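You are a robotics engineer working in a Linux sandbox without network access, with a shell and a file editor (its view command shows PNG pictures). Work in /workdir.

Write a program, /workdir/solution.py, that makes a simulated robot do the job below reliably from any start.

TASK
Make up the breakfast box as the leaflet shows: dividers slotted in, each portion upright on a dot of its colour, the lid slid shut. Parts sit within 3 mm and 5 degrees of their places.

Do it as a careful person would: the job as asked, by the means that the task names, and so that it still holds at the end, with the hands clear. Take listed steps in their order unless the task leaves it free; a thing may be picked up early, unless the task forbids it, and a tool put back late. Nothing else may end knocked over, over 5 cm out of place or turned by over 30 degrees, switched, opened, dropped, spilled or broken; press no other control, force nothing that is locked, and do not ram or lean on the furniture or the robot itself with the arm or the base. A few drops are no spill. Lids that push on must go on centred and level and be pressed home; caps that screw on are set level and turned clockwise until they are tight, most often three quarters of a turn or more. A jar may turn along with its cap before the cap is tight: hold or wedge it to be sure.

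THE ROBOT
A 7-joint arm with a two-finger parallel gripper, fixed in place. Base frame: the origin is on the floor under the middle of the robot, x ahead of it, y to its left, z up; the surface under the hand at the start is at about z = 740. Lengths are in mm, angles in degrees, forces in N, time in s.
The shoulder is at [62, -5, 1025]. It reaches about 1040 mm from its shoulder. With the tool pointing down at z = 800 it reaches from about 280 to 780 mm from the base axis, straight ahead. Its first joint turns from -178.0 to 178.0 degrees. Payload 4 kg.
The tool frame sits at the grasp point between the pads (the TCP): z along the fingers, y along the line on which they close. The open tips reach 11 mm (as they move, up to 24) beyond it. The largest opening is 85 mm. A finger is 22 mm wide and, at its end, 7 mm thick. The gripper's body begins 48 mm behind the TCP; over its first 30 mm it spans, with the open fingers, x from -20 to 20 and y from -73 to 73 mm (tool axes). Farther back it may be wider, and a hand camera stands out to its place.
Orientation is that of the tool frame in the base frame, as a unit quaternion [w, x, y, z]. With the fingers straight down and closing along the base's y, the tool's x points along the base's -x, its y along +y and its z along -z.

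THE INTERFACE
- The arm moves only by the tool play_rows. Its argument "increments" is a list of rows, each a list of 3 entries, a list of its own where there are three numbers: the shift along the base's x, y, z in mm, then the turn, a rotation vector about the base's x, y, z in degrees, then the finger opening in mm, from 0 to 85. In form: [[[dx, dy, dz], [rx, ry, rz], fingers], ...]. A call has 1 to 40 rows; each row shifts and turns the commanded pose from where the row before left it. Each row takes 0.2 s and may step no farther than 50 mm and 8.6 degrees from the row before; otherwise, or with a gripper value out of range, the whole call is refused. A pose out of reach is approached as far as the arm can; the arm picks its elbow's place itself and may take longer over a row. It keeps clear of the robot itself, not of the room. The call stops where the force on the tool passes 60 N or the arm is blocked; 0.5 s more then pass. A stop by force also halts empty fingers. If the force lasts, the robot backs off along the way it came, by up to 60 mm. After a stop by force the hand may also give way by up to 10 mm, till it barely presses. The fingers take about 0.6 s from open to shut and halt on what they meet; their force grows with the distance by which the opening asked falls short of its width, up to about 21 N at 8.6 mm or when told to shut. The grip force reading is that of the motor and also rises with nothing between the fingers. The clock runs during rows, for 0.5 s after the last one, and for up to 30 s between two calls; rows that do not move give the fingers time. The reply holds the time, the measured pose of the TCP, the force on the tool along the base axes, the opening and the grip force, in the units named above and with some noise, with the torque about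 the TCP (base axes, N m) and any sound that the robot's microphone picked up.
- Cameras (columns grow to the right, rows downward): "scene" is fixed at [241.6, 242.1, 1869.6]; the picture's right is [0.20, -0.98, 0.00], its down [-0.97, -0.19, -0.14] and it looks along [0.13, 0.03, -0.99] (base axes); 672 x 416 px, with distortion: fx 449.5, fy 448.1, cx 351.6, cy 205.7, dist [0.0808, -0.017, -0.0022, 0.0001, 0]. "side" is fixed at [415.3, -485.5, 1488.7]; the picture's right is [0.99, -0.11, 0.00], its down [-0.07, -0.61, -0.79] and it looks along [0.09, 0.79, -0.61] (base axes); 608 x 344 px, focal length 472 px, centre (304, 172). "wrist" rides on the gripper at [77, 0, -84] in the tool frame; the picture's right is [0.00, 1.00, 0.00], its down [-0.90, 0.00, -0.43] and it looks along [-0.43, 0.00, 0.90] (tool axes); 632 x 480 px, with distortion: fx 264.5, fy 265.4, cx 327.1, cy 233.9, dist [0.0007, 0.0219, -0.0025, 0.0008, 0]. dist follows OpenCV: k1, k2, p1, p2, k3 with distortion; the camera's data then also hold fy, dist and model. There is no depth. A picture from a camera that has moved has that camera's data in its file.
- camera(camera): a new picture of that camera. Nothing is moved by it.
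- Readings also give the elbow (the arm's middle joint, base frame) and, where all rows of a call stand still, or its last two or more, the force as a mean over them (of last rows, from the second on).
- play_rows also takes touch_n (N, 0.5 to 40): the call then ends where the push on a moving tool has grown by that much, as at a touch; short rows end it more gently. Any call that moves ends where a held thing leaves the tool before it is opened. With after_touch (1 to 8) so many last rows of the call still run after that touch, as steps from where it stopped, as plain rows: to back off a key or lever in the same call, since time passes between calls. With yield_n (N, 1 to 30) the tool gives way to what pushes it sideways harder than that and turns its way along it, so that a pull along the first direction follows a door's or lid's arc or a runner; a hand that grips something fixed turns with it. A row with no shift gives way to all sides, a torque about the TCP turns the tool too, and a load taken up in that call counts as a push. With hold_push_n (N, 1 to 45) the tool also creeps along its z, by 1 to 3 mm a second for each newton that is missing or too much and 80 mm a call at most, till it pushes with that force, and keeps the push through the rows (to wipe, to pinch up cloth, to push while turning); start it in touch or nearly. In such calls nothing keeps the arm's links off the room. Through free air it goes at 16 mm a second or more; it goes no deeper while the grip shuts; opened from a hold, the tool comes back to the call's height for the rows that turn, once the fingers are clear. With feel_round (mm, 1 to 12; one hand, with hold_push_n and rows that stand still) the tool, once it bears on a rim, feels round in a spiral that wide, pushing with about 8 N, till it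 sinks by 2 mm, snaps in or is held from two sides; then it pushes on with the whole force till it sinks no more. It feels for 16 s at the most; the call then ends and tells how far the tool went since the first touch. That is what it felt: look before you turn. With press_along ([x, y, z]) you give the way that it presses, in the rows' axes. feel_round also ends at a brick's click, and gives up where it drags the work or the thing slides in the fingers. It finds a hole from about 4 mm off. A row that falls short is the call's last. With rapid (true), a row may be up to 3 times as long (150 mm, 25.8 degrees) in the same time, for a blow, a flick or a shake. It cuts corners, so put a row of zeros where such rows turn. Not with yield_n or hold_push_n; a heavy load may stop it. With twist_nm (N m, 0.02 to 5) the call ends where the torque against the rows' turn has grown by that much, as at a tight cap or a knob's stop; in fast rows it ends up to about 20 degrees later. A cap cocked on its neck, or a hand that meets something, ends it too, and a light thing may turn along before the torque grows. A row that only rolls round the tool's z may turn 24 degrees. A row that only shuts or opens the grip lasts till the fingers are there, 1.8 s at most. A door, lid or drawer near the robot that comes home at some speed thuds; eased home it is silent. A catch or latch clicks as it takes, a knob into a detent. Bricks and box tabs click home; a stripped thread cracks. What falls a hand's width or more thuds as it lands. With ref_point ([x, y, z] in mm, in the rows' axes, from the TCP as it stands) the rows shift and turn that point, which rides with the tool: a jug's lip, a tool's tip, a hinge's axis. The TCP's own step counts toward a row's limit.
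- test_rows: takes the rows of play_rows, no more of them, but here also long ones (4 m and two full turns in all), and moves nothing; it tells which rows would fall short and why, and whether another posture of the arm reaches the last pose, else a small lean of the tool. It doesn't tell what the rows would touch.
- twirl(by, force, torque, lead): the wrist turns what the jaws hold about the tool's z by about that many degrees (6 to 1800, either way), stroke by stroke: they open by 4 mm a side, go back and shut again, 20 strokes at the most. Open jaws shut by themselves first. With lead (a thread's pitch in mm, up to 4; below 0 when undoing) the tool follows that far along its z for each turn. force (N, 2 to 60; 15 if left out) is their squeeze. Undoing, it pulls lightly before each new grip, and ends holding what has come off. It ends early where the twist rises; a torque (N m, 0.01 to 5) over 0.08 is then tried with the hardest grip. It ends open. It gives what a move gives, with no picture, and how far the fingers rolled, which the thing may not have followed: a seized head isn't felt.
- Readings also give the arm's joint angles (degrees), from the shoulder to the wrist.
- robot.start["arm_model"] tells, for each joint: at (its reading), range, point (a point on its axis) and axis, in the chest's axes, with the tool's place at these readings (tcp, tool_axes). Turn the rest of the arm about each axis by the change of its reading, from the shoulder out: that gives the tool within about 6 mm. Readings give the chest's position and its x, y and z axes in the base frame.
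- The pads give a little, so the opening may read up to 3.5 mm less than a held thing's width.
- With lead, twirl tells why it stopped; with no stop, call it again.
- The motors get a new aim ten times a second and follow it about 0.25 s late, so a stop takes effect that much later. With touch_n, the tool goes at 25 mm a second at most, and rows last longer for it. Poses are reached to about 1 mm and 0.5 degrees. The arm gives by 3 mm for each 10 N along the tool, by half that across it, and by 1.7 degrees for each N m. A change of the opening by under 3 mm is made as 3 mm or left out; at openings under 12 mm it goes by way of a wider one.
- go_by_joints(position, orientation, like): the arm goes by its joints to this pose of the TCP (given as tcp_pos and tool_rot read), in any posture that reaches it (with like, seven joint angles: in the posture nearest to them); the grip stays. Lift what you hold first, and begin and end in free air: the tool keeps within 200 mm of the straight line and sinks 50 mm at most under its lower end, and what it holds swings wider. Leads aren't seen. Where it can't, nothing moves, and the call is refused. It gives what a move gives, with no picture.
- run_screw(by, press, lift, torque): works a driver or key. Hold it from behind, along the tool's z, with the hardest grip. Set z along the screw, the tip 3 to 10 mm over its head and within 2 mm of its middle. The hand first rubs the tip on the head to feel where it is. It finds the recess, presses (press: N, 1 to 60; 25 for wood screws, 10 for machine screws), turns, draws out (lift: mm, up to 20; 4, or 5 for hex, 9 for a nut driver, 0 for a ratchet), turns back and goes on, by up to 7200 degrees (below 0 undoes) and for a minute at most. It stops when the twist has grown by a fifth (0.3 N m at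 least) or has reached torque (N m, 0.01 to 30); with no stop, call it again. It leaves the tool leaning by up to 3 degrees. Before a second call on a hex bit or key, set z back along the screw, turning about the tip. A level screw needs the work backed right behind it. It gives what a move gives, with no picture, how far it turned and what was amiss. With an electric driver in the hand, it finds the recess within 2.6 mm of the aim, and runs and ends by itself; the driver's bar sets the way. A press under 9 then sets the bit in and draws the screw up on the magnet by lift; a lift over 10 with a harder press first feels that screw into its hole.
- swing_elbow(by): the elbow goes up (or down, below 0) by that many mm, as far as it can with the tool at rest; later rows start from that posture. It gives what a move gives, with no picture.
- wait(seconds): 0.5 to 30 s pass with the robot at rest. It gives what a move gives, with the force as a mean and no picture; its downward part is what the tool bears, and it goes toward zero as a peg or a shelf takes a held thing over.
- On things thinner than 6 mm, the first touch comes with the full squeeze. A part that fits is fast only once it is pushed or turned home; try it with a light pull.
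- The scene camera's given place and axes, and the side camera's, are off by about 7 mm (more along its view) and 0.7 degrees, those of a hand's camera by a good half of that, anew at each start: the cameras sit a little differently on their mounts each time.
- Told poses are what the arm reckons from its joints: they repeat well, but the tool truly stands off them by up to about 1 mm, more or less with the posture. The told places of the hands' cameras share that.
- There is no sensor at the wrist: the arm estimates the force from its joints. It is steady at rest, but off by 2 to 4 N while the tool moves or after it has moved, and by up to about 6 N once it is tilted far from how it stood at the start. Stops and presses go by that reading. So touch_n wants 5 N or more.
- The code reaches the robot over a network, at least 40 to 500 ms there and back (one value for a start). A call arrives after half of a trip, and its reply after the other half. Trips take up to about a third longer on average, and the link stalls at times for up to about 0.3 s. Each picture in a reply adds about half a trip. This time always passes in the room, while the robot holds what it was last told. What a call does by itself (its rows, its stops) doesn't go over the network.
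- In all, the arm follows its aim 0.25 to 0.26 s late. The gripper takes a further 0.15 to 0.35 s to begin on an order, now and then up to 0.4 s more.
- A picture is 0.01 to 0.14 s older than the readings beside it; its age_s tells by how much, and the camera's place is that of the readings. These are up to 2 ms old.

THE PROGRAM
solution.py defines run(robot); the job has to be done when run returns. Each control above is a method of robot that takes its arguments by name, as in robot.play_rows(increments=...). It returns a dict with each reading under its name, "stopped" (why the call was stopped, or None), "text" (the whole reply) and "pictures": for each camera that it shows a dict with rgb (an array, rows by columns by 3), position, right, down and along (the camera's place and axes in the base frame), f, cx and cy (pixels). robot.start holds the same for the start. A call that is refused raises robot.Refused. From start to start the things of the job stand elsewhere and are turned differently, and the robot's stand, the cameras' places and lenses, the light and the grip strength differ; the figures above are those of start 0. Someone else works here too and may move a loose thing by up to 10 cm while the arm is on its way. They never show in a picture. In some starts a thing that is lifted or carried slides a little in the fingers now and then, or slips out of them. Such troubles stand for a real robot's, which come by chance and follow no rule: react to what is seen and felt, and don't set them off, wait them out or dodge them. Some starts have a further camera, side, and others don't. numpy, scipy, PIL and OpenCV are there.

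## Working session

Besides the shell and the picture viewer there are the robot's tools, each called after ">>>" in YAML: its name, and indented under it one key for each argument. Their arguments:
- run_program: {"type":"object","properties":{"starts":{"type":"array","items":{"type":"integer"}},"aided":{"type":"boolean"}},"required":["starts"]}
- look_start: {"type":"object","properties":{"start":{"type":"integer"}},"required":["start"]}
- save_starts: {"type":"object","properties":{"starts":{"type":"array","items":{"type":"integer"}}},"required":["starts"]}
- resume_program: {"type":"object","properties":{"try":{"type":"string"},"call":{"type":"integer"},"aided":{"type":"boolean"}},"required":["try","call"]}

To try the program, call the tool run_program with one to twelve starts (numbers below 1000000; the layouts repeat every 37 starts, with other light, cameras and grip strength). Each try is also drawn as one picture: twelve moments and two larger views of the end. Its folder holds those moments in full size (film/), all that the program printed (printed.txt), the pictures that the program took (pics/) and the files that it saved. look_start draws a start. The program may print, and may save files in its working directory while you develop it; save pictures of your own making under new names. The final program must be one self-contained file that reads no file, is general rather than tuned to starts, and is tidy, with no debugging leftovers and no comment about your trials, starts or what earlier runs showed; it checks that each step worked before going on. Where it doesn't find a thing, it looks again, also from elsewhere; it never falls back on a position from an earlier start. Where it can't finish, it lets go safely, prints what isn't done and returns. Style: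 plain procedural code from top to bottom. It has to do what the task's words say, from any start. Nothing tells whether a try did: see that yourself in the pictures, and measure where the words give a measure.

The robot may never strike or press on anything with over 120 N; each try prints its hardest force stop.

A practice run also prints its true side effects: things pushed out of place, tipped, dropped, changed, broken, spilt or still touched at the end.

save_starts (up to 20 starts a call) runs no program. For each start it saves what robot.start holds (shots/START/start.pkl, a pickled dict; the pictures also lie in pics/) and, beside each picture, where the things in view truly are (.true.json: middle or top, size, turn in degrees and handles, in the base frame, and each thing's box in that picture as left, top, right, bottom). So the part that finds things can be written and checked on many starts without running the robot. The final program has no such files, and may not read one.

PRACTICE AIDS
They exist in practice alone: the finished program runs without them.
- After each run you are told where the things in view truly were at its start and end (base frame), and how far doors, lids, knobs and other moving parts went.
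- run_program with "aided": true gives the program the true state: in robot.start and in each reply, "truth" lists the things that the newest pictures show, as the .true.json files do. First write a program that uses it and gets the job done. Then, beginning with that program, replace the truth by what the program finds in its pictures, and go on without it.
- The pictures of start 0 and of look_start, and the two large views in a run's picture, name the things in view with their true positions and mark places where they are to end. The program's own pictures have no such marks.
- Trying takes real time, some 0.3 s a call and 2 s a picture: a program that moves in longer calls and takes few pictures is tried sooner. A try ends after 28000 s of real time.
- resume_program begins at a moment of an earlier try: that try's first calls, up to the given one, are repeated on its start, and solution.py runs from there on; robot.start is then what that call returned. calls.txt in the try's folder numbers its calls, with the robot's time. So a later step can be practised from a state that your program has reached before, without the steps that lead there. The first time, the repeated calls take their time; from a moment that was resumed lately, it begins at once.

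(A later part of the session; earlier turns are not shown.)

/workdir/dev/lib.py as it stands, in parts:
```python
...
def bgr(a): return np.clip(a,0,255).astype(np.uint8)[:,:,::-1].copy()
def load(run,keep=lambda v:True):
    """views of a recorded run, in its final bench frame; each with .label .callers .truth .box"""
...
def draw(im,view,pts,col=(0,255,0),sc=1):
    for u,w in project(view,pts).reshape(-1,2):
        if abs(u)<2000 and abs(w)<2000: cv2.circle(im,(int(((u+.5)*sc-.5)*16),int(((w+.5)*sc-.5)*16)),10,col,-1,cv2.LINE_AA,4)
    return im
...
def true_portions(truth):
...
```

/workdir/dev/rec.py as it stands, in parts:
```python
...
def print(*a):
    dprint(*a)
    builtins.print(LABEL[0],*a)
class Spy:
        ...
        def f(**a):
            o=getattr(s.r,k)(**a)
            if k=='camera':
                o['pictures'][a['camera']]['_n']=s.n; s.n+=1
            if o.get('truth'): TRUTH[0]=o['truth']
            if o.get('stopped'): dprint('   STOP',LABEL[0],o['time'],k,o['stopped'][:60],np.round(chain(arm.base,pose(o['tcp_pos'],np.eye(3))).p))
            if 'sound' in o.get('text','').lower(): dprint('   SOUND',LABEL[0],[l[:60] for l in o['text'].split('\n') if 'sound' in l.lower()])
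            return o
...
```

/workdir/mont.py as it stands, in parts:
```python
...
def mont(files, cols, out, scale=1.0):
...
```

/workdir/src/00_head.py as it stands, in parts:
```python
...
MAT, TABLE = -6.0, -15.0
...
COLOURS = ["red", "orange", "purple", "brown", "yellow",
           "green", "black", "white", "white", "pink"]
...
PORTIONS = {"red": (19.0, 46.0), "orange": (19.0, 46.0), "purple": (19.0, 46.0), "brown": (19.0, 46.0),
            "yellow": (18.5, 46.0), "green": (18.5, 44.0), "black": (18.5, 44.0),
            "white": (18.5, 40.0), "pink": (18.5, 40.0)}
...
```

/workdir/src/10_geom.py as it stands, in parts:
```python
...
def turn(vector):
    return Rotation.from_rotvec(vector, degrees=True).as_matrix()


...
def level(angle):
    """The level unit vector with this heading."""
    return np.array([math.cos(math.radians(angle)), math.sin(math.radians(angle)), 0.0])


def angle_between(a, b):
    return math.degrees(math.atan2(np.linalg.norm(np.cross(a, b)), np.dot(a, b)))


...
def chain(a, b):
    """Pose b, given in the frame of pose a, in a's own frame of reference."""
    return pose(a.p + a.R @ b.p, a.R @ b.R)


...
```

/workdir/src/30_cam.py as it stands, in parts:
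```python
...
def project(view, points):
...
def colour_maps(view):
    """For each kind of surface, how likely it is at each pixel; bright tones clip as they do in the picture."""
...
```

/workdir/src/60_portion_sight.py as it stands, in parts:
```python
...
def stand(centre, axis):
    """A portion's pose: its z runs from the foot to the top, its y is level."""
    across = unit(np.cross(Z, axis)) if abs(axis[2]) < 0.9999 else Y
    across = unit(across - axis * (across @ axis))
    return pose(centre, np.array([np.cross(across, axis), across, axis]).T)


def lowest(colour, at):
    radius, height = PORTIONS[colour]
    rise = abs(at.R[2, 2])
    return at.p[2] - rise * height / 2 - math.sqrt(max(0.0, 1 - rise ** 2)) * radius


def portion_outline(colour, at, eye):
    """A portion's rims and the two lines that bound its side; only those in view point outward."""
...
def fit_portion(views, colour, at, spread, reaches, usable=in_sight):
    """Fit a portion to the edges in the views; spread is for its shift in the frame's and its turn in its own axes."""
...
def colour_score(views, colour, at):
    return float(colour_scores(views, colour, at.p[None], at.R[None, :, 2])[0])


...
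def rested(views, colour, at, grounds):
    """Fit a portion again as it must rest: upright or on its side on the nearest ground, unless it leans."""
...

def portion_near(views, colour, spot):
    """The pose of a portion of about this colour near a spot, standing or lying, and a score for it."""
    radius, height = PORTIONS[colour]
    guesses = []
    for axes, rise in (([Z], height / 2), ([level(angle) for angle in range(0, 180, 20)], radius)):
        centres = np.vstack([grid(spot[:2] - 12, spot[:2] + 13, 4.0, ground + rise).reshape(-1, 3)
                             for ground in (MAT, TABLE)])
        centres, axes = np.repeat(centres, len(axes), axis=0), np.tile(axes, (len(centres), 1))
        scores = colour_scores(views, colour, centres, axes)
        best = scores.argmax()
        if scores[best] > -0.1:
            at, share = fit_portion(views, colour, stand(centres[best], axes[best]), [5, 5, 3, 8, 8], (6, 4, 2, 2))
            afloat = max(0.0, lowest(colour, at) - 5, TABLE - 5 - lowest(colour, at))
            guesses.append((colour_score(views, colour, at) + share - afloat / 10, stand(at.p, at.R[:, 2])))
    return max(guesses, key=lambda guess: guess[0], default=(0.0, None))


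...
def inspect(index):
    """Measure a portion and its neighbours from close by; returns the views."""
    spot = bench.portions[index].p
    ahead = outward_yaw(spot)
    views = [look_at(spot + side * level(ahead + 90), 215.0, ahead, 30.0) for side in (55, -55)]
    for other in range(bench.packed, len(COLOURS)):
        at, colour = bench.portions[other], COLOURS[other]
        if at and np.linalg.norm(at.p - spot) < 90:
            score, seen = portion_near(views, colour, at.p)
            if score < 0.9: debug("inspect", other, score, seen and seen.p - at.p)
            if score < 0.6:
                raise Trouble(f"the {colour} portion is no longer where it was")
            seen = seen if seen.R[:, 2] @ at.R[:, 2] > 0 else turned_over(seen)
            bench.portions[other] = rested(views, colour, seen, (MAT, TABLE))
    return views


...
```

>>> run_program:
  starts: [54,56,60,68,71,58,42,51]
  aided: true

```text
start 54: the program ran to its end; ended at 1455 s after 898 calls; force stops 0; side effects: none; picture: runs/030_start54/film.png
truly, at the start (base frame, mm): long divider middle [434.0, 60.0, 770.0], turned -90.0 degrees; short divider middle [460.0, 413.0, 770.0], turned 0.0 degrees; short divider middle [460.0, 371.0, 770.0], turned 0.0 degrees; short divider middle [460.0, 329.0, 770.0], turned 0.0 degrees; short divider middle [460.0, 287.0, 770.0], turned 0.0 degrees; strawberry jam jar middle [374.0, -193.0, 772.0], turned -96.0 degrees; marmalade jar middle [379.0, -299.0, 772.0], turned -126.0 degrees; plum jam jar middle [550.0, -445.0, 759.0], turned -4.0 degrees; nut spread jar middle [312.0, -277.0, 772.0], turned -125.0 degrees; biscuit roll middle [565.0, -175.0, 772.0], turned -90.0 degrees; green tea tin middle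 [445.0, -455.0, 762.0], turned 179.0 degrees; ground coffee tin middle [292.0, -210.0, 771.0], turned 69.0 degrees; creamer tub middle [366.0, -433.0, 758.0], turned -173.0 degrees; creamer tub middle [476.0, -258.0, 769.0], turned -140.0 degrees; sugar drum middle [404.0, -420.0, 759.0], turned -2.0 degrees; sliding lid middle [340.0, 60.0, 760.0], turned -90.0 degrees
truly, at the end (base frame, mm): long divider middle [531.0, 61.0, 772.0], turned -91.0 degrees; short divider middle [532.0, 156.0, 772.0], turned -1.0 degrees; short divider middle [530.0, -35.0, 772.0], turned -1.0 degrees; short divider middle [531.0, 28.0, 772.0], turned -1.0 degrees; short divider middle [532.0, 93.0, 772.0], turned -1.0 degrees; strawberry jam jar middle [565.0, 187.0, 778.0], turned -142.0 degrees; marmalade jar middle [564.0, 124.0, 778.0], turned 98.0 degrees; plum jam jar middle [562.0, 61.0, 778.0], turned 101.0 degrees; nut spread jar middle [562.0, -4.0, 778.0], turned 100.0 degrees; biscuit roll middle [562.0, -68.0, 778.0], turned 134.0 degrees; green tea tin middle [502.0, 188.0, 777.0], turned 30.0 degrees; ground coffee tin middle [500.0, 125.0, 777.0], turned -126.0 degrees; creamer tub middle [498.0, -2.0, 775.0], turned 94.0 degrees; creamer tub middle [499.0, 61.0, 775.0], turned -50.0 degrees; sugar drum middle [498.0, -66.0, 775.0], turned -27.0 degrees; sliding lid middle [531.0, 57.0, 818.0], turned -91.0 degrees
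p2 Trouble: the purple portion slipped out of the fingers
shut Trouble: the lid did not run into its grooves
shut The breakfast box is made up.

start 56: the program ran to its end; ended at 1164 s after 648 calls; force stops 0; side effects: none; picture: runs/030_start56/film.png
truly, at the start (base frame, mm): long divider middle [406.0, 420.0, 770.0], turned -45.0 degrees; short divider middle [175.0, 688.0, 770.0], turned 45.0 degrees; short divider middle [204.0, 658.0, 770.0], turned 45.0 degrees; short divider middle [234.0, 629.0, 770.0], turned 45.0 degrees; short divider middle [264.0, 599.0, 770.0], turned 45.0 degrees; strawberry jam jar middle [683.0, 102.0, 772.0], turned -134.0 degrees; marmalade jar middle [830.0, 223.0, 772.0], turned 23.0 degrees; plum jam jar middle [786.0, 113.0, 759.0], turned 41.0 degrees; nut spread jar middle [499.0, 181.0, 772.0], turned -45.0 degrees; biscuit roll middle [665.0, 346.0, 772.0], turned -45.0 degrees; green tea tin middle [554.0, 133.0, 771.0], turned 120.0 degrees; ground coffee tin middle [815.0, 81.0, 762.0], turned -21.0 degrees; creamer tub middle [622.0, 266.0, 769.0], turned 170.0 degrees; creamer tub middle [612.0, 39.0, 769.0], turned 35.0 degrees; sugar drum middle [743.0, 264.0, 769.0], turned 10.0 degrees; sliding lid middle [339.0, 353.0, 760.0], turned -45.0 degrees
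truly, at the end (base frame, mm): long divider middle [476.0, 489.0, 772.0], turned -45.0 degrees; short divider middle [408.0, 558.0, 772.0], turned 45.0 degrees; short divider middle [499.0, 467.0, 772.0], turned 45.0 degrees; short divider middle [544.0, 422.0, 772.0], turned 45.0 degrees; short divider middle [454.0, 512.0, 772.0], turned 45.0 degrees; strawberry jam jar middle [409.0, 604.0, 778.0], turned -169.0 degrees; marmalade jar middle [454.0, 558.0, 778.0], turned 97.0 degrees; plum jam jar middle [499.0, 512.0, 778.0], turned -80.0 degrees; nut spread jar middle [544.0, 467.0, 778.0], turned 90.0 degrees; biscuit roll middle [590.0, 422.0, 778.0], turned -121.0 degrees; green tea tin middle [363.0, 557.0, 777.0], turned -15.0 degrees; ground coffee tin middle [409.0, 513.0, 777.0], turned -171.0 degrees; creamer tub middle [499.0, 422.0, 775.0], turned -101.0 degrees; creamer tub middle [454.0, 467.0, 775.0], turned 124.0 degrees; sugar drum middle [544.0, 377.0, 775.0], turned -80.0 degrees; sliding lid middle [479.0, 487.0, 818.0], turned -45.0 degrees
p0 Trouble: the red portion was missed
shut The breakfast box is made up.

start 60: the program ran to its end; ended at 406 s after 263 calls; force stops 0; side effects: none; picture: runs/030_start60/film.png
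truly, at the start (base frame, mm): long divider middle [406.0, 420.0, 770.0], turned -45.0 degrees; short divider middle [175.0, 688.0, 770.0], turned 45.0 degrees; short divider middle [204.0, 658.0, 770.0], turned 45.0 degrees; short divider middle [234.0, 629.0, 770.0], turned 45.0 degrees; short divider middle [264.0, 599.0, 770.0], turned 45.0 degrees; strawberry jam jar middle [585.0, 159.0, 772.0], turned -71.0 degrees; marmalade jar middle [745.0, 231.0, 772.0], turned 45.0 degrees; plum jam jar middle [513.0, 182.0, 772.0], turned -5.0 degrees; nut spread jar middle [725.0, 69.0, 763.0], turned -159.0 degrees; biscuit roll middle [793.0, 107.0, 758.0], turned -138.0 degrees; green tea tin middle [701.0, 16.0, 759.0], turned -128.0 degrees; ground coffee tin middle [667.0, 333.0, 771.0], turned 47.0 degrees; creamer tub middle [610.0, 84.0, 769.0], turned -83.0 degrees; creamer tub middle [640.0, 262.0, 769.0], turned 144.0 degrees; sugar drum middle [668.0, 192.0, 769.0], turned -109.0 degrees; sliding lid middle [313.0, 369.0, 760.0], turned 138.0 degrees
truly, at the end (base frame, mm): long divider middle [476.0, 490.0, 772.0], turned -45.0 degrees; short divider middle [408.0, 559.0, 772.0], turned 45.0 degrees; short divider middle [319.0, 606.0, 751.0], turned 42.0 degrees; short divider middle [499.0, 468.0, 772.0], turned 45.0 degrees; short divider middle [454.0, 513.0, 772.0], turned 45.0 degrees; strawberry jam jar middle [585.0, 159.0, 772.0], turned -70.0 degrees; marmalade jar middle [745.0, 231.0, 772.0], turned 45.0 degrees; plum jam jar middle [513.0, 182.0, 772.0], turned -5.0 degrees; nut spread jar middle [725.0, 69.0, 763.0], turned -159.0 degrees; biscuit roll middle [793.0, 107.0, 758.0], turned -138.0 degrees; green tea tin middle [701.0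, 16.0, 759.0], turned -128.0 degrees; ground coffee tin middle [667.0, 333.0, 771.0], turned 47.0 degrees; creamer tub middle [610.0, 84.0, 769.0], turned -83.0 degrees; creamer tub middle [640.0, 262.0, 769.0], turned 144.0 degrees; sugar drum middle [668.0, 192.0, 769.0], turned -109.0 degrees; sliding lid middle [313.0, 369.0, 760.0], turned 138.0 degrees
s0 Trouble: the divider slipped out of the fingers
s0 Trouble: the divider is no longer where it was
s0 Trouble: the divider slipped out of the fingers
s3 Trouble: the divider slipped out of the fingers
s3 Trouble: the divider slipped out of the fingers
s4 Trouble: the divider is no longer where it was
s4 Trouble: the divider is no longer where it was
s4 Trouble: the divider is no longer where it was
s4 Trouble: the divider is no longer where it was
s4 Trouble: the divider is no longer where it was
s4 Not done: short divider 4, the red portion, the orange portion, the purple portion, the brown portion, the yellow portion, the green portion, the black portion, the white portion, the white portion, the pink portion, the lid

start 68: the program ran to its end; ended at 1129 s after 760 calls; force stops 0; side effects: none; picture: runs/030_start68/film.png
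truly, at the start (base frame, mm): long divider middle [371.0, 314.0, 770.0], turned -45.0 degrees; short divider middle [139.0, 582.0, 770.0], turned 45.0 degrees; short divider middle [169.0, 552.0, 770.0], turned 45.0 degrees; short divider middle [199.0, 523.0, 770.0], turned 45.0 degrees; short divider middle [229.0, 493.0, 770.0], turned 45.0 degrees; strawberry jam jar middle [710.0, 31.0, 772.0], turned 65.0 degrees; marmalade jar middle [848.0, 85.0, 759.0], turned 47.0 degrees; plum jam jar middle [586.0, 114.0, 772.0], turned -159.0 degrees; nut spread jar middle [552.0, -10.0, 772.0], turned -117.0 degrees; biscuit roll middle [690.0, -32.0, 767.0], turned -133.0 degrees; green tea tin middle [790.0, 34.0, 758.0], turned -136.0 degrees; ground coffee tin middle [588.0, -59.0, 771.0], turned 134.0 degrees; creamer tub middle [631.0, 52.0, 769.0], turned -22.0 degrees; creamer tub middle [595.0, 196.0, 769.0], turned 35.0 degrees; sugar drum middle [519.0, 130.0, 769.0], turned -45.0 degrees; sliding lid middle [304.0, 247.0, 760.0], turned -45.0 degrees
truly, at the end (base frame, mm): long divider middle [440.0, 384.0, 772.0], turned -45.0 degrees; short divider middle [373.0, 453.0, 772.0], turned 45.0 degrees; short divider middle [463.0, 361.0, 772.0], turned 45.0 degrees; short divider middle [508.0, 316.0, 772.0], turned 45.0 degrees; short divider middle [418.0, 406.0, 772.0], turned 45.0 degrees; strawberry jam jar middle [374.0, 497.0, 778.0], turned 109.0 degrees; marmalade jar middle [418.0, 452.0, 778.0], turned 175.0 degrees; plum jam jar middle [463.0, 407.0, 778.0], turned -114.0 degrees; biscuit roll middle [543.0, 319.0, 778.0], turned -147.0 degrees; green tea tin middle [329.0, 453.0, 777.0], turned -116.0 degrees; ground coffee tin middle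 [374.0, 408.0, 777.0], turned -137.0 degrees; creamer tub middle [418.0, 362.0, 775.0], turned 68.0 degrees; sugar drum middle [507.0, 270.0, 775.0], turned -91.0 degrees; sliding lid middle [444.0, 381.0, 818.0], turned -45.0 degrees; breakfast box middle [441.0, 384.0, 783.0], turned -45.0 degrees; divider stand middle [371.0, 314.0, 756.0], turned -45.0 degrees
p6 Trouble: the black portion is no longer where it was
shut The breakfast box is made up.

start 71: the program ran to its end; ended at 1097 s after 711 calls; force stops 0; side effects: none; picture: runs/030_start71/film.png
truly, at the start (base frame, mm): long divider middle [406.0, 420.0, 770.0], turned -45.0 degrees; short divider middle [175.0, 688.0, 770.0], turned 45.0 degrees; short divider middle [204.0, 658.0, 770.0], turned 45.0 degrees; short divider middle [234.0, 629.0, 770.0], turned 45.0 degrees; short divider middle [264.0, 599.0, 770.0], turned 45.0 degrees; strawberry jam jar middle [723.0, 275.0, 772.0], turned 112.0 degrees; marmalade jar middle [572.0, 158.0, 772.0], turned -163.0 degrees; plum jam jar middle [602.0, 291.0, 772.0], turned -118.0 degrees; nut spread jar middle [675.0, 190.0, 772.0], turned 166.0 degrees; biscuit roll middle [602.0, 58.0, 772.0], turned -133.0 degrees; green tea tin middle [691.0, 5.0, 758.0], turned 53.0 degrees; ground coffee tin middle [758.0, 57.0, 762.0], turned 20.0 degrees; creamer tub middle [662.0, 345.0, 769.0], turned -69.0 degrees; creamer tub middle [813.0, 167.0, 764.0], turned -85.0 degrees; sugar drum middle [680.0, 98.0, 769.0], turned 155.0 degrees; sliding lid middle [339.0, 354.0, 760.0], turned -45.0 degrees
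truly, at the end (base frame, mm): long divider middle [475.0, 490.0, 772.0], turned -45.0 degrees; short divider middle [408.0, 559.0, 772.0], turned 45.0 degrees; short divider middle [543.0, 423.0, 772.0], turned 45.0 degrees; short divider middle [498.0, 467.0, 772.0], turned 45.0 degrees; short divider middle [453.0, 513.0, 772.0], turned 45.0 degrees; strawberry jam jar middle [408.0, 604.0, 778.0], turned -143.0 degrees; marmalade jar middle [452.0, 558.0, 778.0], turned -119.0 degrees; plum jam jar middle [498.0, 514.0, 778.0], turned -80.0 degrees; nut spread jar middle [543.0, 467.0, 778.0], turned 168.0 degrees; biscuit roll middle [587.0, 422.0, 778.0], turned -178.0 degrees; green tea tin middle [362.0, 560.0, 777.0], turned 124.0 degrees; ground coffee tin middle [407.0, 515.0, 777.0], turned -30.0 degrees; creamer tub middle [497.0, 423.0, 775.0], turned 21.0 degrees; creamer tub middle [453.0, 468.0, 775.0], turned 82.0 degrees; sugar drum middle [543.0, 376.0, 775.0], turned 110.0 degrees; sliding lid middle [478.0, 488.0, 818.0], turned -45.0 degrees
p2 Trouble: the purple portion was missed
shut The breakfast box is made up.

start 58: the program ran to its end; ended at 820 s after 486 calls; force stops 0; side effects: none; picture: runs/030_start58/film.png
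truly, at the start (base frame, mm): long divider middle [300.0, 455.0, 770.0], turned -45.0 degrees; short divider middle [69.0, 723.0, 770.0], turned 45.0 degrees; short divider middle [98.0, 694.0, 770.0], turned 45.0 degrees; short divider middle [128.0, 664.0, 770.0], turned 45.0 degrees; short divider middle [158.0, 634.0, 770.0], turned 45.0 degrees; strawberry jam jar middle [608.0, 206.0, 772.0], turned 165.0 degrees; marmalade jar middle [676.0, 235.0, 772.0], turned -128.0 degrees; plum jam jar middle [470.0, 94.0, 772.0], turned 143.0 degrees; nut spread jar middle [558.0, 375.0, 772.0], turned 45.0 degrees; biscuit roll middle [653.0, 144.0, 767.0], turned 70.0 degrees; green tea tin middle [545.0, 165.0, 771.0], turned 125.0 degrees; ground coffee tin middle [448.0, 192.0, 771.0], turned -84.0 degrees; creamer tub middle [559.0, 301.0, 769.0], turned -143.0 degrees; creamer tub middle [769.0, 207.0, 760.0], turned 152.0 degrees; sugar drum middle [564.0, 24.0, 760.0], turned -57.0 degrees; sliding lid middle [233.0, 389.0, 760.0], turned -45.0 degrees
truly, at the end (base frame, mm): long divider middle [370.0, 526.0, 772.0], turned -45.0 degrees; short divider middle [303.0, 594.0, 772.0], turned 45.0 degrees; short divider middle [438.0, 458.0, 772.0], turned 45.0 degrees; short divider middle [392.0, 504.0, 772.0], turned 45.0 degrees; short divider middle [347.0, 549.0, 772.0], turned 45.0 degrees; strawberry jam jar middle [302.0, 640.0, 778.0], turned 30.0 degrees; marmalade jar middle [348.0, 594.0, 778.0], turned 7.0 degrees; plum jam jar middle [393.0, 548.0, 778.0], turned -82.0 degrees; nut spread jar middle [438.0, 504.0, 778.0], turned -90.0 degrees; biscuit roll middle [473.0, 450.0, 778.0], turned 146.0 degrees; green tea tin middle [545.0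, 165.0, 771.0], turned 125.0 degrees; ground coffee tin middle [448.0, 192.0, 771.0], turned -84.0 degrees; creamer tub middle [559.0, 301.0, 769.0], turned -143.0 degrees; creamer tub middle [769.0, 207.0, 760.0], turned 152.0 degrees; sugar drum middle [564.0, 24.0, 760.0], turned -57.0 degrees; sliding lid middle [233.0, 389.0, 760.0], turned -45.0 degrees
p4 Trouble: there is no way to take the yellow portion
p4 Trouble: the yellow portion was not found
p4 Trouble: the yellow portion was not found
p4 Trouble: the yellow portion was not found
p4 Trouble: the yellow portion was not found
p4 Not done: the yellow portion, the green portion, the black portion, the white portion, the white portion, the pink portion, the lid

start 42: the program ran to its end; ended at 444 s after 306 calls; force stops 0; side effects: none; picture: runs/030_start42/film.png
truly, at the start (base frame, mm): long divider middle [335.0, 491.0, 770.0], turned -45.0 degrees; short divider middle [104.0, 759.0, 770.0], turned 45.0 degrees; short divider middle [134.0, 729.0, 770.0], turned 45.0 degrees; short divider middle [163.0, 699.0, 770.0], turned 45.0 degrees; short divider middle [193.0, 670.0, 770.0], turned 45.0 degrees; strawberry jam jar middle [487.0, 273.0, 772.0], turned 101.0 degrees; marmalade jar middle [792.0, 240.0, 759.0], turned -138.0 degrees; plum jam jar middle [542.0, 339.0, 772.0], turned -31.0 degrees; nut spread jar middle [583.0, 382.0, 772.0], turned -52.0 degrees; biscuit roll middle [518.0, 122.0, 772.0], turned -79.0 degrees; green tea tin middle [639.0, 282.0, 771.0], turned 31.0 degrees; ground coffee tin middle [612.0, 143.0, 771.0], turned -16.0 degrees; creamer tub middle [469.0, 180.0, 769.0], turned -166.0 degrees; creamer tub middle [725.0, 190.0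, 760.0], turned -77.0 degrees; sugar drum middle [676.0, 352.0, 769.0], turned 49.0 degrees; sliding lid middle [269.0, 424.0, 760.0], turned -45.0 degrees
truly, at the end (base frame, mm): long divider middle [405.0, 561.0, 772.0], turned -45.0 degrees; short divider middle [338.0, 629.0, 772.0], turned 45.0 degrees; short divider middle [383.0, 584.0, 772.0], turned 45.0 degrees; short divider middle [428.0, 539.0, 772.0], turned 45.0 degrees; short divider middle [217.0, 652.0, 758.0], turned 45.0 degrees; strawberry jam jar middle [487.0, 273.0, 772.0], turned 101.0 degrees; marmalade jar middle [792.0, 240.0, 759.0], turned -138.0 degrees; plum jam jar middle [542.0, 339.0, 772.0], turned -31.0 degrees; nut spread jar middle [583.0, 382.0, 772.0], turned -52.0 degrees; biscuit roll middle [518.0, 122.0, 772.0], turned -79.0 degrees; green tea tin middle [639.0, 282.0, 771.0], turned 31.0 degrees; ground coffee tin middle [612.0, 143.0, 771.0], turned -16.0 degrees; creamer tub middle [469.0, 180.0, 769.0], turned -166.0 degrees; creamer tub middle [725.0, 190.0, 760.0], turned -77.0 degrees; sugar drum middle [676.0, 352.0, 769.0], turned 49.0 degrees; sliding lid middle [269.0, 424.0, 760.0], turned -45.0 degrees
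s2 Trouble: the divider slipped out of the fingers
s4 Trouble: no divider was found
s4 Trouble: no divider was found
s4 Trouble: no divider was found
s4 Trouble: no divider was found
s4 Trouble: no divider was found
s4 Not done: short divider 4, the red portion, the orange portion, the purple portion, the brown portion, the yellow portion, the green portion, the black portion, the white portion, the white portion, the pink portion, the lid

start 51: the program ran to its end; ended at 1145 s after 703 calls; force stops 0; side effects: none; picture: runs/030_start51/film.png
truly, at the start (base frame, mm): long divider middle [300.0, 385.0, 770.0], turned -45.0 degrees; short divider middle [69.0, 653.0, 770.0], turned 45.0 degrees; short divider middle [98.0, 623.0, 770.0], turned 45.0 degrees; short divider middle [128.0, 593.0, 770.0], turned 45.0 degrees; short divider middle [158.0, 564.0, 770.0], turned 45.0 degrees; strawberry jam jar middle [716.0, 97.0, 759.0], turned -139.0 degrees; marmalade jar middle [615.0, -7.0, 759.0], turned 45.0 degrees; plum jam jar middle [571.0, 223.0, 772.0], turned 51.0 degrees; nut spread jar middle [457.0, 110.0, 772.0], turned 105.0 degrees; biscuit roll middle [639.0, 90.0, 772.0], turned -69.0 degrees; green tea tin middle [708.0, 218.0, 771.0], turned 27.0 degrees; ground coffee tin middle [644.0, 286.0, 771.0], turned 113.0 degrees; creamer tub middle [522.0, 75.0, 769.0], turned 0.0 degrees; creamer tub middle [497.0, 233.0, 769.0], turned 122.0 degrees; sugar drum middle [511.0, 158.0, 769.0], turned -102.0 degrees; sliding lid middle [233.0, 318.0, 760.0], turned -45.0 degrees
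truly, at the end (base frame, mm): long divider middle [370.0, 455.0, 772.0], turned -45.0 degrees; short divider middle [302.0, 523.0, 772.0], turned 45.0 degrees; short divider middle [438.0, 387.0, 772.0], turned 45.0 degrees; short divider middle [393.0, 432.0, 772.0], turned 45.0 degrees; short divider middle [347.0, 478.0, 772.0], turned 45.0 degrees; strawberry jam jar middle [302.0, 569.0, 778.0], turned -49.0 degrees; marmalade jar middle [348.0, 523.0, 778.0], turned -94.0 degrees; plum jam jar middle [392.0, 477.0, 778.0], turned -84.0 degrees; nut spread jar middle [437.0, 432.0, 778.0], turned -45.0 degrees; biscuit roll middle [482.0, 387.0, 778.0], turned 156.0 degrees; green tea tin middle [258.0, 523.0, 777.0], turned 73.0 degrees; ground coffee tin middle [303.0, 479.0, 777.0], turned -99.0 degrees; creamer tub middle [347.0, 432.0, 775.0], turned 90.0 degrees; creamer tub middle [393.0, 387.0, 775.0], turned 168.0 degrees; sugar drum middle [438.0, 342.0, 775.0], turned -57.0 degrees; sliding lid middle [373.0, 452.0, 818.0], turned -45.0 degrees
shut The breakfast box is made up.
```

```bash
cd /workdir && for s in 68 58; do echo == $s; grep -v "^s[0-4] check" runs/030_start$s/debug.txt | grep -E "^(p4|   STOP p4|box|Trouble|p6)" | cut -c1-260; done; for s in 60 42; do echo == $s; cut -c1-150 runs/030_start$s/debug.txt | sed 's/play_rows stopped in //; s/; the commande//'; done
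```

```text
== 68
p4 at [ 475.8 -117.5   17. ] err [ 5.3 -0.   5.7] tilt 0.0 16
p4 hover 0.51 0.46 [1.2 3.7 0. ] room 12.2 tilt 0.0
p4 held yellow 0.37 [ 0.8 -0.3  0.1] [-0. -0.  0.] true-seen [-6.4 -3.2  4.8]
p4 held yellow 0.4 [ 0.4 -0.4 -0. ] [-0. -0. -0.] true-seen [-7.2 -3.2  5.5]
   STOP p4 639.5 play_rows stopped in row 10: the force on the tool changed by as much  [128.  31.  58.]
p4 set [-0.3 -0.6  7.8] [-0.2  0.4  2.6]
p4 check 0.47 0.57 [ 0.2  1.  -0. ]
p6 inspect 6 0.64 [ 2.2 -1.1 -4.7]
p6 at [ 420.1 -210.2    7. ] err [ 2.5 -1.5 -8.3] tilt 0.0 0
p6 hover 0.47 0.5 [-6.3  1.2  0.1] room 29.08 tilt 0.0
Trouble: the black portion is no longer where it was
p6 inspect 6 0.7 [ 1.6 -0.1 -0.3]
box [ -0.2 -16.7   0. ] -13.7 stra -7.0,-14.3; marm -9.7,0.0; plum -11.9,15.2; bisc -23.2,38.0; gree 7.3,-11.6; grou 5.1,3.6; crea 3.2,17.4; suga 0.0,-18.2; lid [ 0.4 17.5 62.3]
box at [ 0.2 -0.3  0.9] -0.4 cpu 90
== 58
p4 at [474.4 -68.5  17. ] err [4.4 0.  5.3] tilt 0.0 17
p4 hover 0.52 0.47 [ 1.4  2.9 -0. ] room 13.56 tilt 0.0
p4 held yellow 0.35 [0.  0.4 0.1] [-0.  0. -0.] true-seen [-4.6 -2.8  4.5]
p4 held yellow 0.29 [0.1 0.1 0.1] [ 0. -0. -0.] true-seen [-5.1 -3.3  5.4]
   STOP p4 515.6 play_rows stopped in row 3: the force on the tool changed by as much a [127.  33.  58.]
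p4 set [-0.1 -0.5  7.9] [-0.1 -0.6  0.6]
p4 check 0.4 0.49 [-1.   3.1 -0. ]
p4 at [126.1  35.9  23.7] err [-0.3 15.6  1. ] tilt 0.0 0
Trouble: there is no way to take the yellow portion
Trouble: the yellow portion was not found
Trouble: the yellow portion was not found
Trouble: the yellow portion was not found
Trouble: the yellow portion was not found
box [-0.3  1.4  0. ] -0.2 stra -0.7,-0.0; marm 0.4,0.2; plum 0.7,-0.3; nut  -0.3,0.6; bisc -1.4,-12.6; gree 251.6,-98.4; grou 164.1,-148.2; crea 165.0,7.4; crea 379.7,26.1; suga 365.0,-184.3; lid [   0.8 -193.9    4.7]
box at [-1.   1.1  0.7] -0.1 cpu 143
== 60
cali lag 5.5 [-27.1  31.7 -17.7] [  0.4  -2.1 -13.9] [-0.4 -1.6 -0.3]
cali unwind it fell short [175.3, -47.0, 94.3, 96.7, 59.2, 68.6, -28.3]
cali lag 7.6 [ 17.7 -52.5  34.3] [-2.4  9.3  0.6] [-1.3 -1.3 -1.2]
   STOP s0 66.8 row 5: the held thing left the tool [ -1. -99.  68.]
Trouble: the divider slipped out of the fingers
Trouble: the divider is no longer where it was
   STOP s0 108.1 row 5: the held thing left the tool [ -3. -99.  68.]
Trouble: the divider slipped out of the fingers
s0 check 0.89 [-0.   0.2  0.1]
s1 check 0.78 [-0.  -0.1 -0.3]
s2 check 0.74 [-0.   0.  -0.4]
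   STOP s3 263.8 row 5: the held thing left the tool [-269.  -90.   62.]
Trouble: the divider slipped out of the fingers
   STOP s3 290.8 row 8: the held thing left the tool [-115.  -48.  123.]
Trouble: the divider slipped out of the fingers
s3 check 0.78 [-0.  -0.1 -0.6]
Trouble: the divider is no longer where it was
Trouble: the divider is no longer where it was
Trouble: the divider is no longer where it was
Trouble: the divider is no longer where it was
Trouble: the divider is no longer where it was
Not done: short divider 4, the red portion, the orange portion, the purple portion, the brown portion, the yellow portion, the green portion, the blac
box [-58.2  -4.9   0. ] 6.8 stra 220.3,-162.7; marm 301.7,-7.2; plum 149.5,-189.0; nut  386.0,-147.0; bisc 416.1,-75.1 TILT 90; gree 399.9,-203.5 TILT
box at [-0.1  0.3  0.4] -0.0 cpu 16
== 42
s0 check 0.93 [-0.   0.1  0.3]
s1 check 0.7 [ 0.   0.2 -0.4]
   STOP s2 146.1 row 5: the held thing left the tool [-144.  -60.  124.]
Trouble: the divider slipped out of the fingers
s2 check 0.68 [-0.   0.3 -0.4]
s3 check 0.77 [-0.  -0.2 -0.4]
Trouble: no divider was found
Trouble: no divider was found
Trouble: no divider was found
Trouble: no divider was found
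Trouble: no divider was found
Not done: short divider 4, the red portion, the orange portion, the purple portion, the brown portion, the yellow portion, the green portion, the blac
box [-60.2 -13.1   0. ] 15.5 stra 145.3,-181.0; marm 426.9,-59.4 TILT 90; plum 160.6,-96.5; nut  175.1,-38.8; bisc 246.6,-297.1; gree 273.1,-98.3; gro
box at [-0.1 -0.1  0.3] -0.0 cpu 29
```

```bash
cd /workdir && awk '$2>55 && $2<68' runs/030_start60/calls.txt; cat > solution.py <<'E'
def run(robot):
    s=robot.start
    def show(o):
        t=[t for t in o['truth'] if 'long' in t['name']]
        print(o['time'],o['tcp_pos'][2],o['gripper_width'],o['grasp_force'],o['force'],t and t[0]['centre'],(o['stopped'] or '')[:50])
    show(s)
    for k in range(7):
        show(robot.play_rows(increments=[[[0,0,5],[0,0,0],0]]))
E
```

```text
31 56.2 s play_rows
32 57.3 s wait
33 57.5 s camera
34 59.7 s play_rows
35 61.0 s play_rows
36 63.5 s play_rows
37 65.0 s play_rows
38 66.8 s play_rows
```

View /workdir/runs/030_start60/film.png

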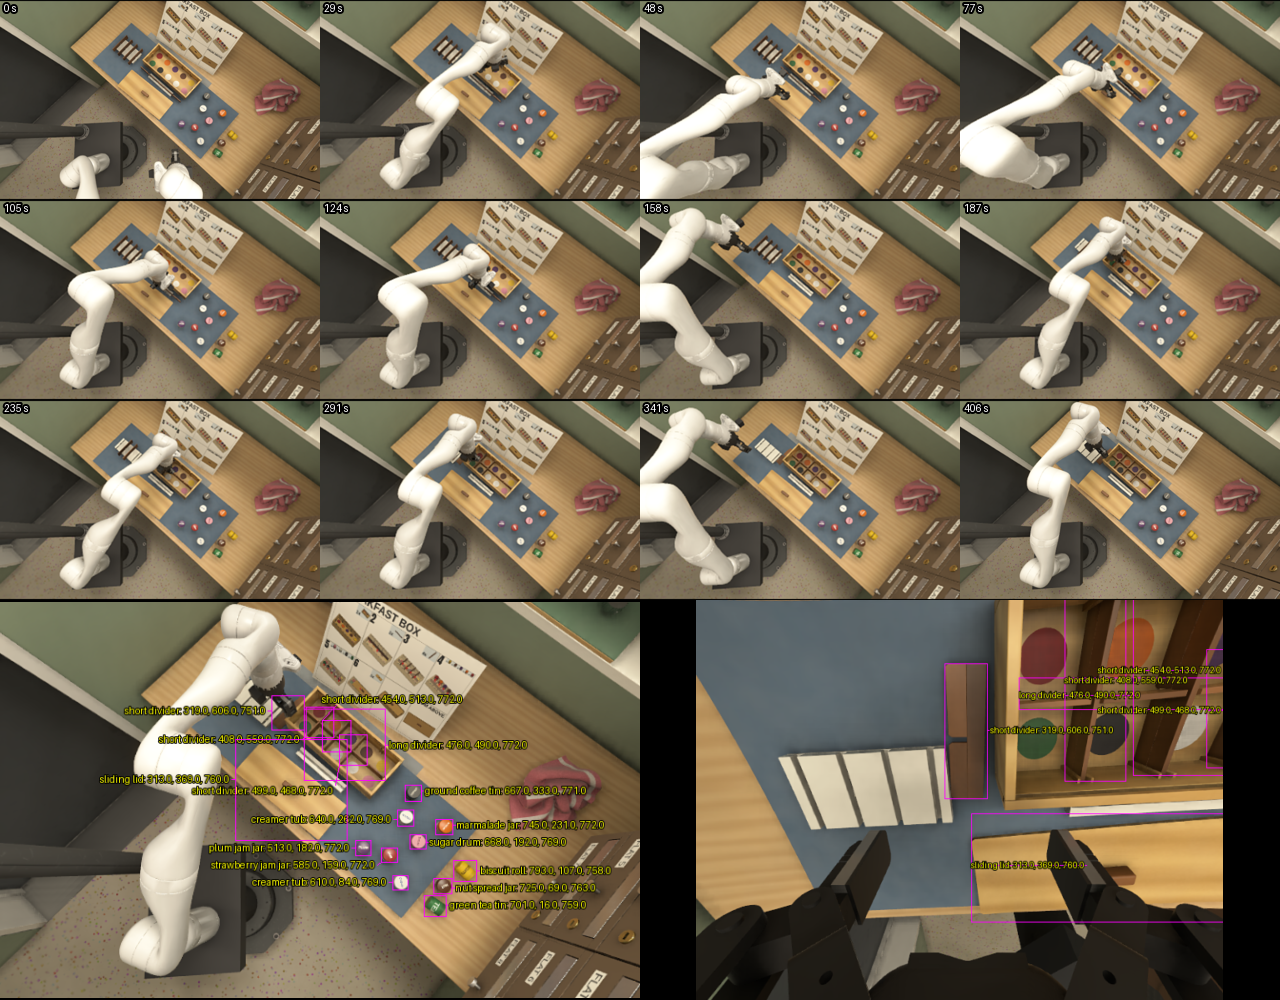

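>>> resume_program:
  try: "030_start60"
  call: 37
  aided: true

```text
start 60: the program ran to its end; ended at 71 s after 7 calls; force stops 0; side effects: none; picture: runs/031_start60/film.png
truly, at the start (base frame, mm): long divider middle [406.0, 420.0, 770.0], turned -45.0 degrees; short divider middle [175.0, 688.0, 770.0], turned 45.0 degrees; short divider middle [204.0, 658.0, 770.0], turned 45.0 degrees; short divider middle [234.0, 629.0, 770.0], turned 45.0 degrees; short divider middle [264.0, 599.0, 770.0], turned 45.0 degrees; strawberry jam jar middle [585.0, 159.0, 772.0], turned -71.0 degrees; marmalade jar middle [745.0, 231.0, 772.0], turned 45.0 degrees; plum jam jar middle [513.0, 182.0, 772.0], turned -5.0 degrees; nut spread jar middle [725.0, 69.0, 763.0], turned -159.0 degrees; biscuit roll middle [793.0, 107.0, 758.0], turned -138.0 degrees; green tea tin middle [701.0, 16.0, 759.0], turned -128.0 degrees; ground coffee tin middle [667.0, 333.0, 771.0], turned 47.0 degrees; creamer tub middle [610.0, 84.0, 769.0], turned -83.0 degrees; creamer tub middle [640.0, 262.0, 769.0], turned 144.0 degrees; sugar drum middle [668.0, 192.0, 769.0], turned -109.0 degrees; sliding lid middle [313.0, 369.0, 760.0], turned 138.0 degrees
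truly, at the end (base frame, mm): long divider middle [405.0, 420.0, 770.0], turned -45.0 degrees; short divider middle [175.0, 688.0, 770.0], turned 45.0 degrees; short divider middle [204.0, 658.0, 770.0], turned 45.0 degrees; short divider middle [234.0, 629.0, 770.0], turned 45.0 degrees; short divider middle [264.0, 599.0, 770.0], turned 45.0 degrees; strawberry jam jar middle [585.0, 159.0, 772.0], turned -71.0 degrees; marmalade jar middle [745.0, 231.0, 772.0], turned 45.0 degrees; plum jam jar middle [513.0, 182.0, 772.0], turned -5.0 degrees; nut spread jar middle [725.0, 69.0, 763.0], turned -159.0 degrees; biscuit roll middle [793.0, 107.0, 758.0], turned -138.0 degrees; green tea tin middle [701.0, 16.0, 759.0], turned -128.0 degrees; ground coffee tin middle [667.0, 333.0, 771.0], turned 47.0 degrees; creamer tub middle [610.0, 84.0, 769.0], turned -83.0 degrees; creamer tub middle [640.0, 262.0, 769.0], turned 144.0 degrees; sugar drum middle [668.0, 192.0, 769.0], turned -109.0 degrees; sliding lid middle [313.0, 369.0, 760.0], turned 138.0 degrees
65.0 798.4 4.1 16.4 [-0.7, 3.4, 1.3] [406.0, 420.0, 770.0] 
65.9 803.9 4.1 16.5 [-1.3, 1.9, 1.2] [405.0, 420.0, 776.0] 
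66.7 808.2 4.1 16.0 [-0.9, 0.8, 0.9] [406.0, 420.0, 780.0] 
67.6 813.9 4.8 0.1 [-1.7, 1.1, 0.0] [406.0, 420.0, 775.0] 
68.4 818.1 0.0 15.7 [0.1, 0.7, 0.0] [405.0, 420.0, 770.0] stopped in row 1: the held thing left the tool; th
69.3 823.0 0.0 15.5 [-0.8, 0.6, -0.3] [405.0, 420.0, 770.0] 
70.2 828.1 0.0 16.6 [-0.3, 1.5, -0.1] [405.0, 420.0, 770.0] 
71.0 833.1 0.0 16.6 [-0.8, 0.8, -0.6] [405.0, 420.0, 770.0]
```

```bash
cd /workdir && for s in 54 56 71 51; do echo == $s; grep -E "STOP|Trouble|lag|unwind|level|drift|^box |in 0|gap" runs/030_start$s/debug.txt | sed 's/play_rows stopped in //; s/; the commande//; s/the force on the tool changed by as much a*/touch/; s/  */ /g' | cut -c1-200; done
```

```text
== 54
 STOP p2 412.6 row 5: the held thing left the tool [489. 9. 125.]
Trouble: the purple portion slipped out of the fingers
shut lag 1312.7 [ 4.3 1.2 -0. ] [0.1 0.3 0.8] [ 6.3 -0.9 -2.8]
shut in 0.33 [-0. -0.9 0. ] [ 1.8 -1. -4.9]
Trouble: the lid did not run into its grooves
shut in 0.5 [-0. 0.2 -0.1] [-0.3 -0.5 -0.8]
shut gap 0.79 [133.7 -0.2 66. ]
shut gap 0.6 [ 3.4 -0.3 66.2]
box [-0.9 -1.8 0. ] -0.7 stra 1.2,0.4; marm 0.2,0.1; plum -0.7,-1.2; nut 0.3,-0.5; bisc 0.3,0.2; gree 0.9,1.4; grou -0.1,0.1; crea -1.0,-0.5; crea -0.0,-0.2; suga -1.0,0.2; lid [ 3.6 -0.2 62.3]
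box at [-0.4 -2. 1.2] -0.7 cpu 96
== 56
Trouble: the red portion was missed
shut in 0.8 [0. 0.1 0.1] [ 1. 0.7 -2.6]
shut gap 0.81 [133.2 -0.6 66.1]
shut gap 0.77 [ 3.6 -0.1 66.3]
box [ 0.6 -0.4 0. ] -0.1 stra -0.4,1.4; marm -0.1,0.7; plum 0.3,-0.0; nut -0.1,-0.0; bisc 0.3,0.7; gree 0.3,-0.4; grou -0.1,1.0; crea -0.1,0.3; crea 0.3,0.3; suga -0.4,0.3; lid [ 3.8 0.1 63. ]
box at [ 0.7 -0.5 1.5] -0.1 cpu 81
== 71
Trouble: the purple portion was missed
 STOP p7 847.7 row 3: touch [ 284. -124. 43.]
shut in 0.71 [-0. -0.1 -0. ] [ 0.6 -0.8 -0.1]
shut gap 0.83 [132.4 -0.7 65.9]
shut lag 1086.9 [ 4.1 -0.4 0.9] [0.1 0.1 0.1] [ 3.8 -1.6 -0.6]
shut gap 0.79 [ 3.5 0.2 66.2]
box [0.2 0.2 0. ] -0.2 stra -0.1,0.1; marm -0.5,-1.0; plum -0.9,0.7; nut 0.2,-0.5; bisc -0.9,-0.9; gree -1.3,0.5; grou -1.6,0.7; crea -0.9,-0.1; crea 0.1,0.3; suga 0.8,-0.5; lid [ 3.5 0.2 62. ]
box at [-0.2 -0.2 1.1] -0.3 cpu 87
== 51
shut in 0.81 [-0. 0.2 0.3] [-1.1 -0.6 -1.2]
shut gap 0.83 [133.7 -0.4 66.1]
shut gap 0.77 [ 3.7 0.3 66.3]
box [-0.7 0.2 0. ] 0.1 stra -0.7,0.5; marm 0.4,0.5; plum 0.0,-0.9; nut -0.4,-0.9; bisc -0.7,-0.9; gree 0.7,0.9; grou -0.3,1.6; crea 0.0,-0.5; crea 0.3,0.2; suga -0.0,0.2; lid [ 4.2 -0. 62.8]
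box at [-0.1 -0.1 1.4] -0.0 cpu 80
```

```bash
cd /workdir && cat > dev/t39.py <<'E'
exec(open('/workdir/dev/lib.py').read())
ims=[]
for r,lab,col in (('030_start58','p4','yellow'),('030_start68','p4','yellow')):
    V=load(r,lambda v:v.label==lab)
    W=[v for v in V if v.label==lab and v.callers[1:3] in (['look_at','inspect'],['take_portion','pack'],['put_portion','pack'],['miss_from_dot','pack'])][:6]
    for k,v in enumerate(W):
        t=[q for q in true_portions(v.truth) if q[0]==col][0]
        at=chain(v.tool,v.held.pose) if v.held else (W[2].portions[4] if k<3 else v.portions[4])
        u=project(v,t[1]).astype(int); d=np.linalg.norm(v.camera.p-t[1]); s=int(264*38/d*1.15); sc=110/s
        im=cv2.resize(bgr(v.rgb),None,fx=sc,fy=sc,interpolation=cv2.INTER_CUBIC); o=portion_outline(col,at,v.camera.p)
        draw(im,v,o[0][o[2].any(axis=1)],(255,0,0),sc); u=(u*sc).astype(int)
        ims.append(cv2.copyMakeBorder(im,110,110,110,110,0)[u[1]:u[1]+220,u[0]:u[0]+220])
mont(ims,6,'/workdir/v/a.png',1)
E
python3 dev/t39.py
```

```text
(no output)
```

View /workdir/v/a.png

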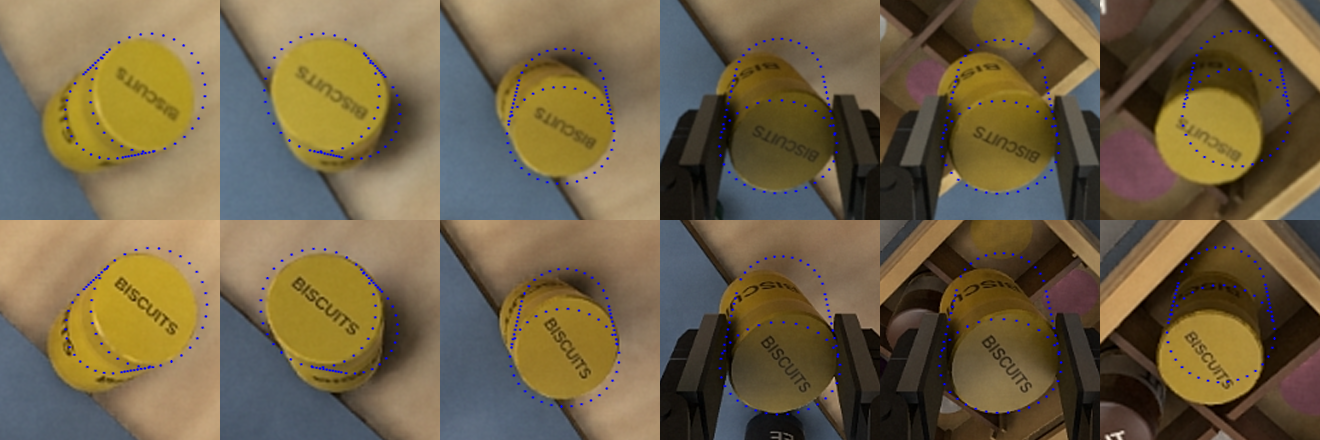

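```bash
cd /workdir && python3 - <<'E'
def sub(path, old, new, count=1):
    s=open(path).read(); assert old in s, (path, old[:60]); open(path,'w').write(s.replace(old,new,count))
S='src/60_portion_sight.py'
sub(S,'''def portion_near(views, colour, spot):
    """The pose of a portion of about this colour near a spot, standing or lying, and a score for it."""
    radius, height = PORTIONS[colour]
    guesses = []
''','''def leanings(colour, at):
    """Poses like this upright one with the foot swung out, as on the edge of the mat."""
    height = PORTIONS[colour][1]
    axes = [turn(17.0 * level(angle)) @ Z for angle in range(0, 360, 45)]
    return [stand(at.p * [1, 1, 0] + Z * (TABLE + height + 3.5) - axis * height / 2, axis) for axis in axes]


def portion_near(views, colour, spot, thorough=False):
    """A score and the pose of a portion of about this colour near a spot, standing, lying or, if thorough, leaning."""
    radius, height = PORTIONS[colour]
    starts, guesses = [], []
''')
sub(S,'''        best = scores.argmax()
        if scores[best] > -0.1:
            at, share = fit_portion(views, colour, stand(centres[best], axes[best]), [5, 5, 3, 8, 8], (6, 4, 2, 2))
            afloat = max(0.0, lowest(colour, at) - 5, TABLE - 5 - lowest(colour, at))
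            guesses.append((colour_score(views, colour, at) + share - afloat / 10, stand(at.p, at.R[:, 2])))
''','''        for part in np.array_split(np.arange(len(scores)), 1 + thorough):
            best = part[scores[part].argmax()]
            starts += [stand(centres[best], axes[best])] * bool(scores[best] > -0.1)
    if thorough and starts:
        starts += leanings(colour, starts[0])
    for start in starts:
        at, share = fit_portion(views, colour, start, [5, 5, 3, 8, 8], (6, 4, 2, 2))
        afloat = max(0.0, lowest(colour, at) - 5, TABLE - 5 - lowest(colour, at))
        guesses.append((colour_score(views, colour, at) + share - afloat / 10, stand(at.p, at.R[:, 2])))
''')
sub(S,'portion_near(views, colour, at.p)\n','portion_near(views, colour, at.p, other == index)\n')
E
cat > dev/t40.py <<'E'
exec(open('/workdir/dev/lib.py').read())
from multiprocessing import Pool
def one(r):
    V=load(r,lambda v:'inspect' in v.callers[:3]); W=[v for v in V if v.rgb is not None and 'inspect' in v.callers[:3]]; out=[]
    for a,b in zip(W[::2],W[1::2]):
        i=int(a.label[1:]); c=COLOURS[i]; at=a.portions[i]
        t=min((q for q in true_portions(b.truth) if q[0]==c),key=lambda q:np.linalg.norm(q[1]-at.p))
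        res=[]
        for th in (False,True):
            s,p=portion_near([a,b],c,at.p,th); raw=p
            if p: p=rested([a,b],c,p,(MAT,TABLE))
            res.append((s,np.linalg.norm(p.p-t[1]),angle_between(p.R[:,2]*np.sign(p.R[2,2]),Z),angle_between(raw.R[:,2]*np.sign(raw.R[2,2]),Z)) if p else (0,99,0,0))
        tt=min(t[5],180-t[5])
        if max(x[1] for x in res)>2.5 or abs(res[1][3]-tt)>4 or 5<tt<80 or res[1][0]<1.0: out.append(f"{r[9:]} {c} true {tt} "+' -> '.join('s%.2f e%.1f t%.0f(%.0f)'%x for x in res))
    return out,len(W)//2
with Pool(8) as P:
    R=P.map(one,['030_start%d'%s for s in (54,56,68,71,58,51)]+['024_start6','024_start33'])
print(sum(n for _,n in R)); print('\n'.join(l for o,_ in R for l in o))
E
nproc; OMP_NUM_THREADS=1 python3 dev/t40.py
```

```text
2
103
54 black true 0 s0.97 e1.0 t0(4) -> s0.97 e1.0 t0(4)
56 purple true 0 s1.21 e0.7 t0(7) -> s1.21 e0.7 t0(7)
56 brown true 0 s1.18 e0.4 t0(6) -> s1.18 e0.4 t0(6)
68 yellow true 16 s1.37 e7.7 t0(5) -> s1.63 e1.2 t15(15)
68 green true 0 s1.07 e1.2 t0(0) -> s1.09 e1.1 t0(7)
68 black true 0 s0.64 e8.8 t0(4) -> s0.72 e0.8 t0(2)
68 black true 0 s0.70 e0.7 t0(4) -> s0.71 e0.7 t0(2)
71 purple true 0 s1.26 e1.4 t0(7) -> s1.29 e1.4 t0(7)
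71 white true 19 s1.05 e3.7 t13(13) -> s1.05 e3.7 t13(13)
58 purple true 0 s1.17 e3.0 t0(4) -> s1.17 e3.0 t0(4)
58 yellow true 17 s1.36 e6.8 t0(7) -> s1.58 e0.6 t15(15)
33 purple true 0 s1.16 e1.7 t0(1) -> s1.19 e1.6 t0(8)
33 brown true 0 s0.89 e1.3 t0(4) -> s0.89 e1.3 t0(4)
33 brown true 0 s0.87 e1.2 t0(4) -> s0.92 e9.3 t0(2)
33 brown true 0 s0.88 e1.2 t0(4) -> s0.96 e1.3 t0(3)
33 brown true 0 s0.86 e1.2 t0(4) -> s0.96 e9.3 t0(1)
```

```bash
cd /workdir && cat > dev/t41.py <<'E'
exec(open('/workdir/dev/lib.py').read())
ims=[]
for r,lab,n in (('030_start68','p6',1),('030_start54','p6',0),('030_start71','p7',0),('030_start58','p2',0)):
    V=load(r,lambda v:v.label==lab); W=[v for v in V if v.label==lab and 'inspect' in v.callers[:3]][2*n:2*n+2]
    i=int(lab[1:]); col=COLOURS[i]; s,at=portion_near(W,col,W[0].portions[i].p,True)
    print(r,s,colour_score(W,col,at),at.p)
    for v in W:
        u=project(v,at.p).astype(int); d=np.linalg.norm(v.camera.p-at.p); s=int(264*38/d*1.15); sc=80/s
        im=cv2.resize(bgr(v.rgb),None,fx=sc,fy=sc,interpolation=cv2.INTER_CUBIC); o=portion_outline(col,at,v.camera.p)
        m=cv2.resize(bgr(np.dstack([colour_maps(v)[k] for k in ('wood',col,'mat')])*255),None,fx=sc,fy=sc)
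        draw(im,v,o[0][o[2].any(axis=1)],(255,0,255),sc); u=(u*sc).astype(int)
        ims.append(np.vstack([cv2.copyMakeBorder(x,80,80,80,80,0)[u[1]:u[1]+160,u[0]:u[0]+160] for x in (im,m)]))
mont(ims,8,'/workdir/v/a.png',1)
E
python3 dev/t41.py
```

```text
030_start68 0.7061526599938814 0.0565176234975311 [ 417.92 -209.07   16.13]
030_start54 0.9719664384814295 0.34422921220405717 [ 270.05 -243.19   16.05]
030_start71 1.0530310207941 0.5419199096829891 [465.97  10.49  11.33]
030_start58 1.1676107618243639 0.5982676961309333 [ 377.7  -234.6    17.23]
```

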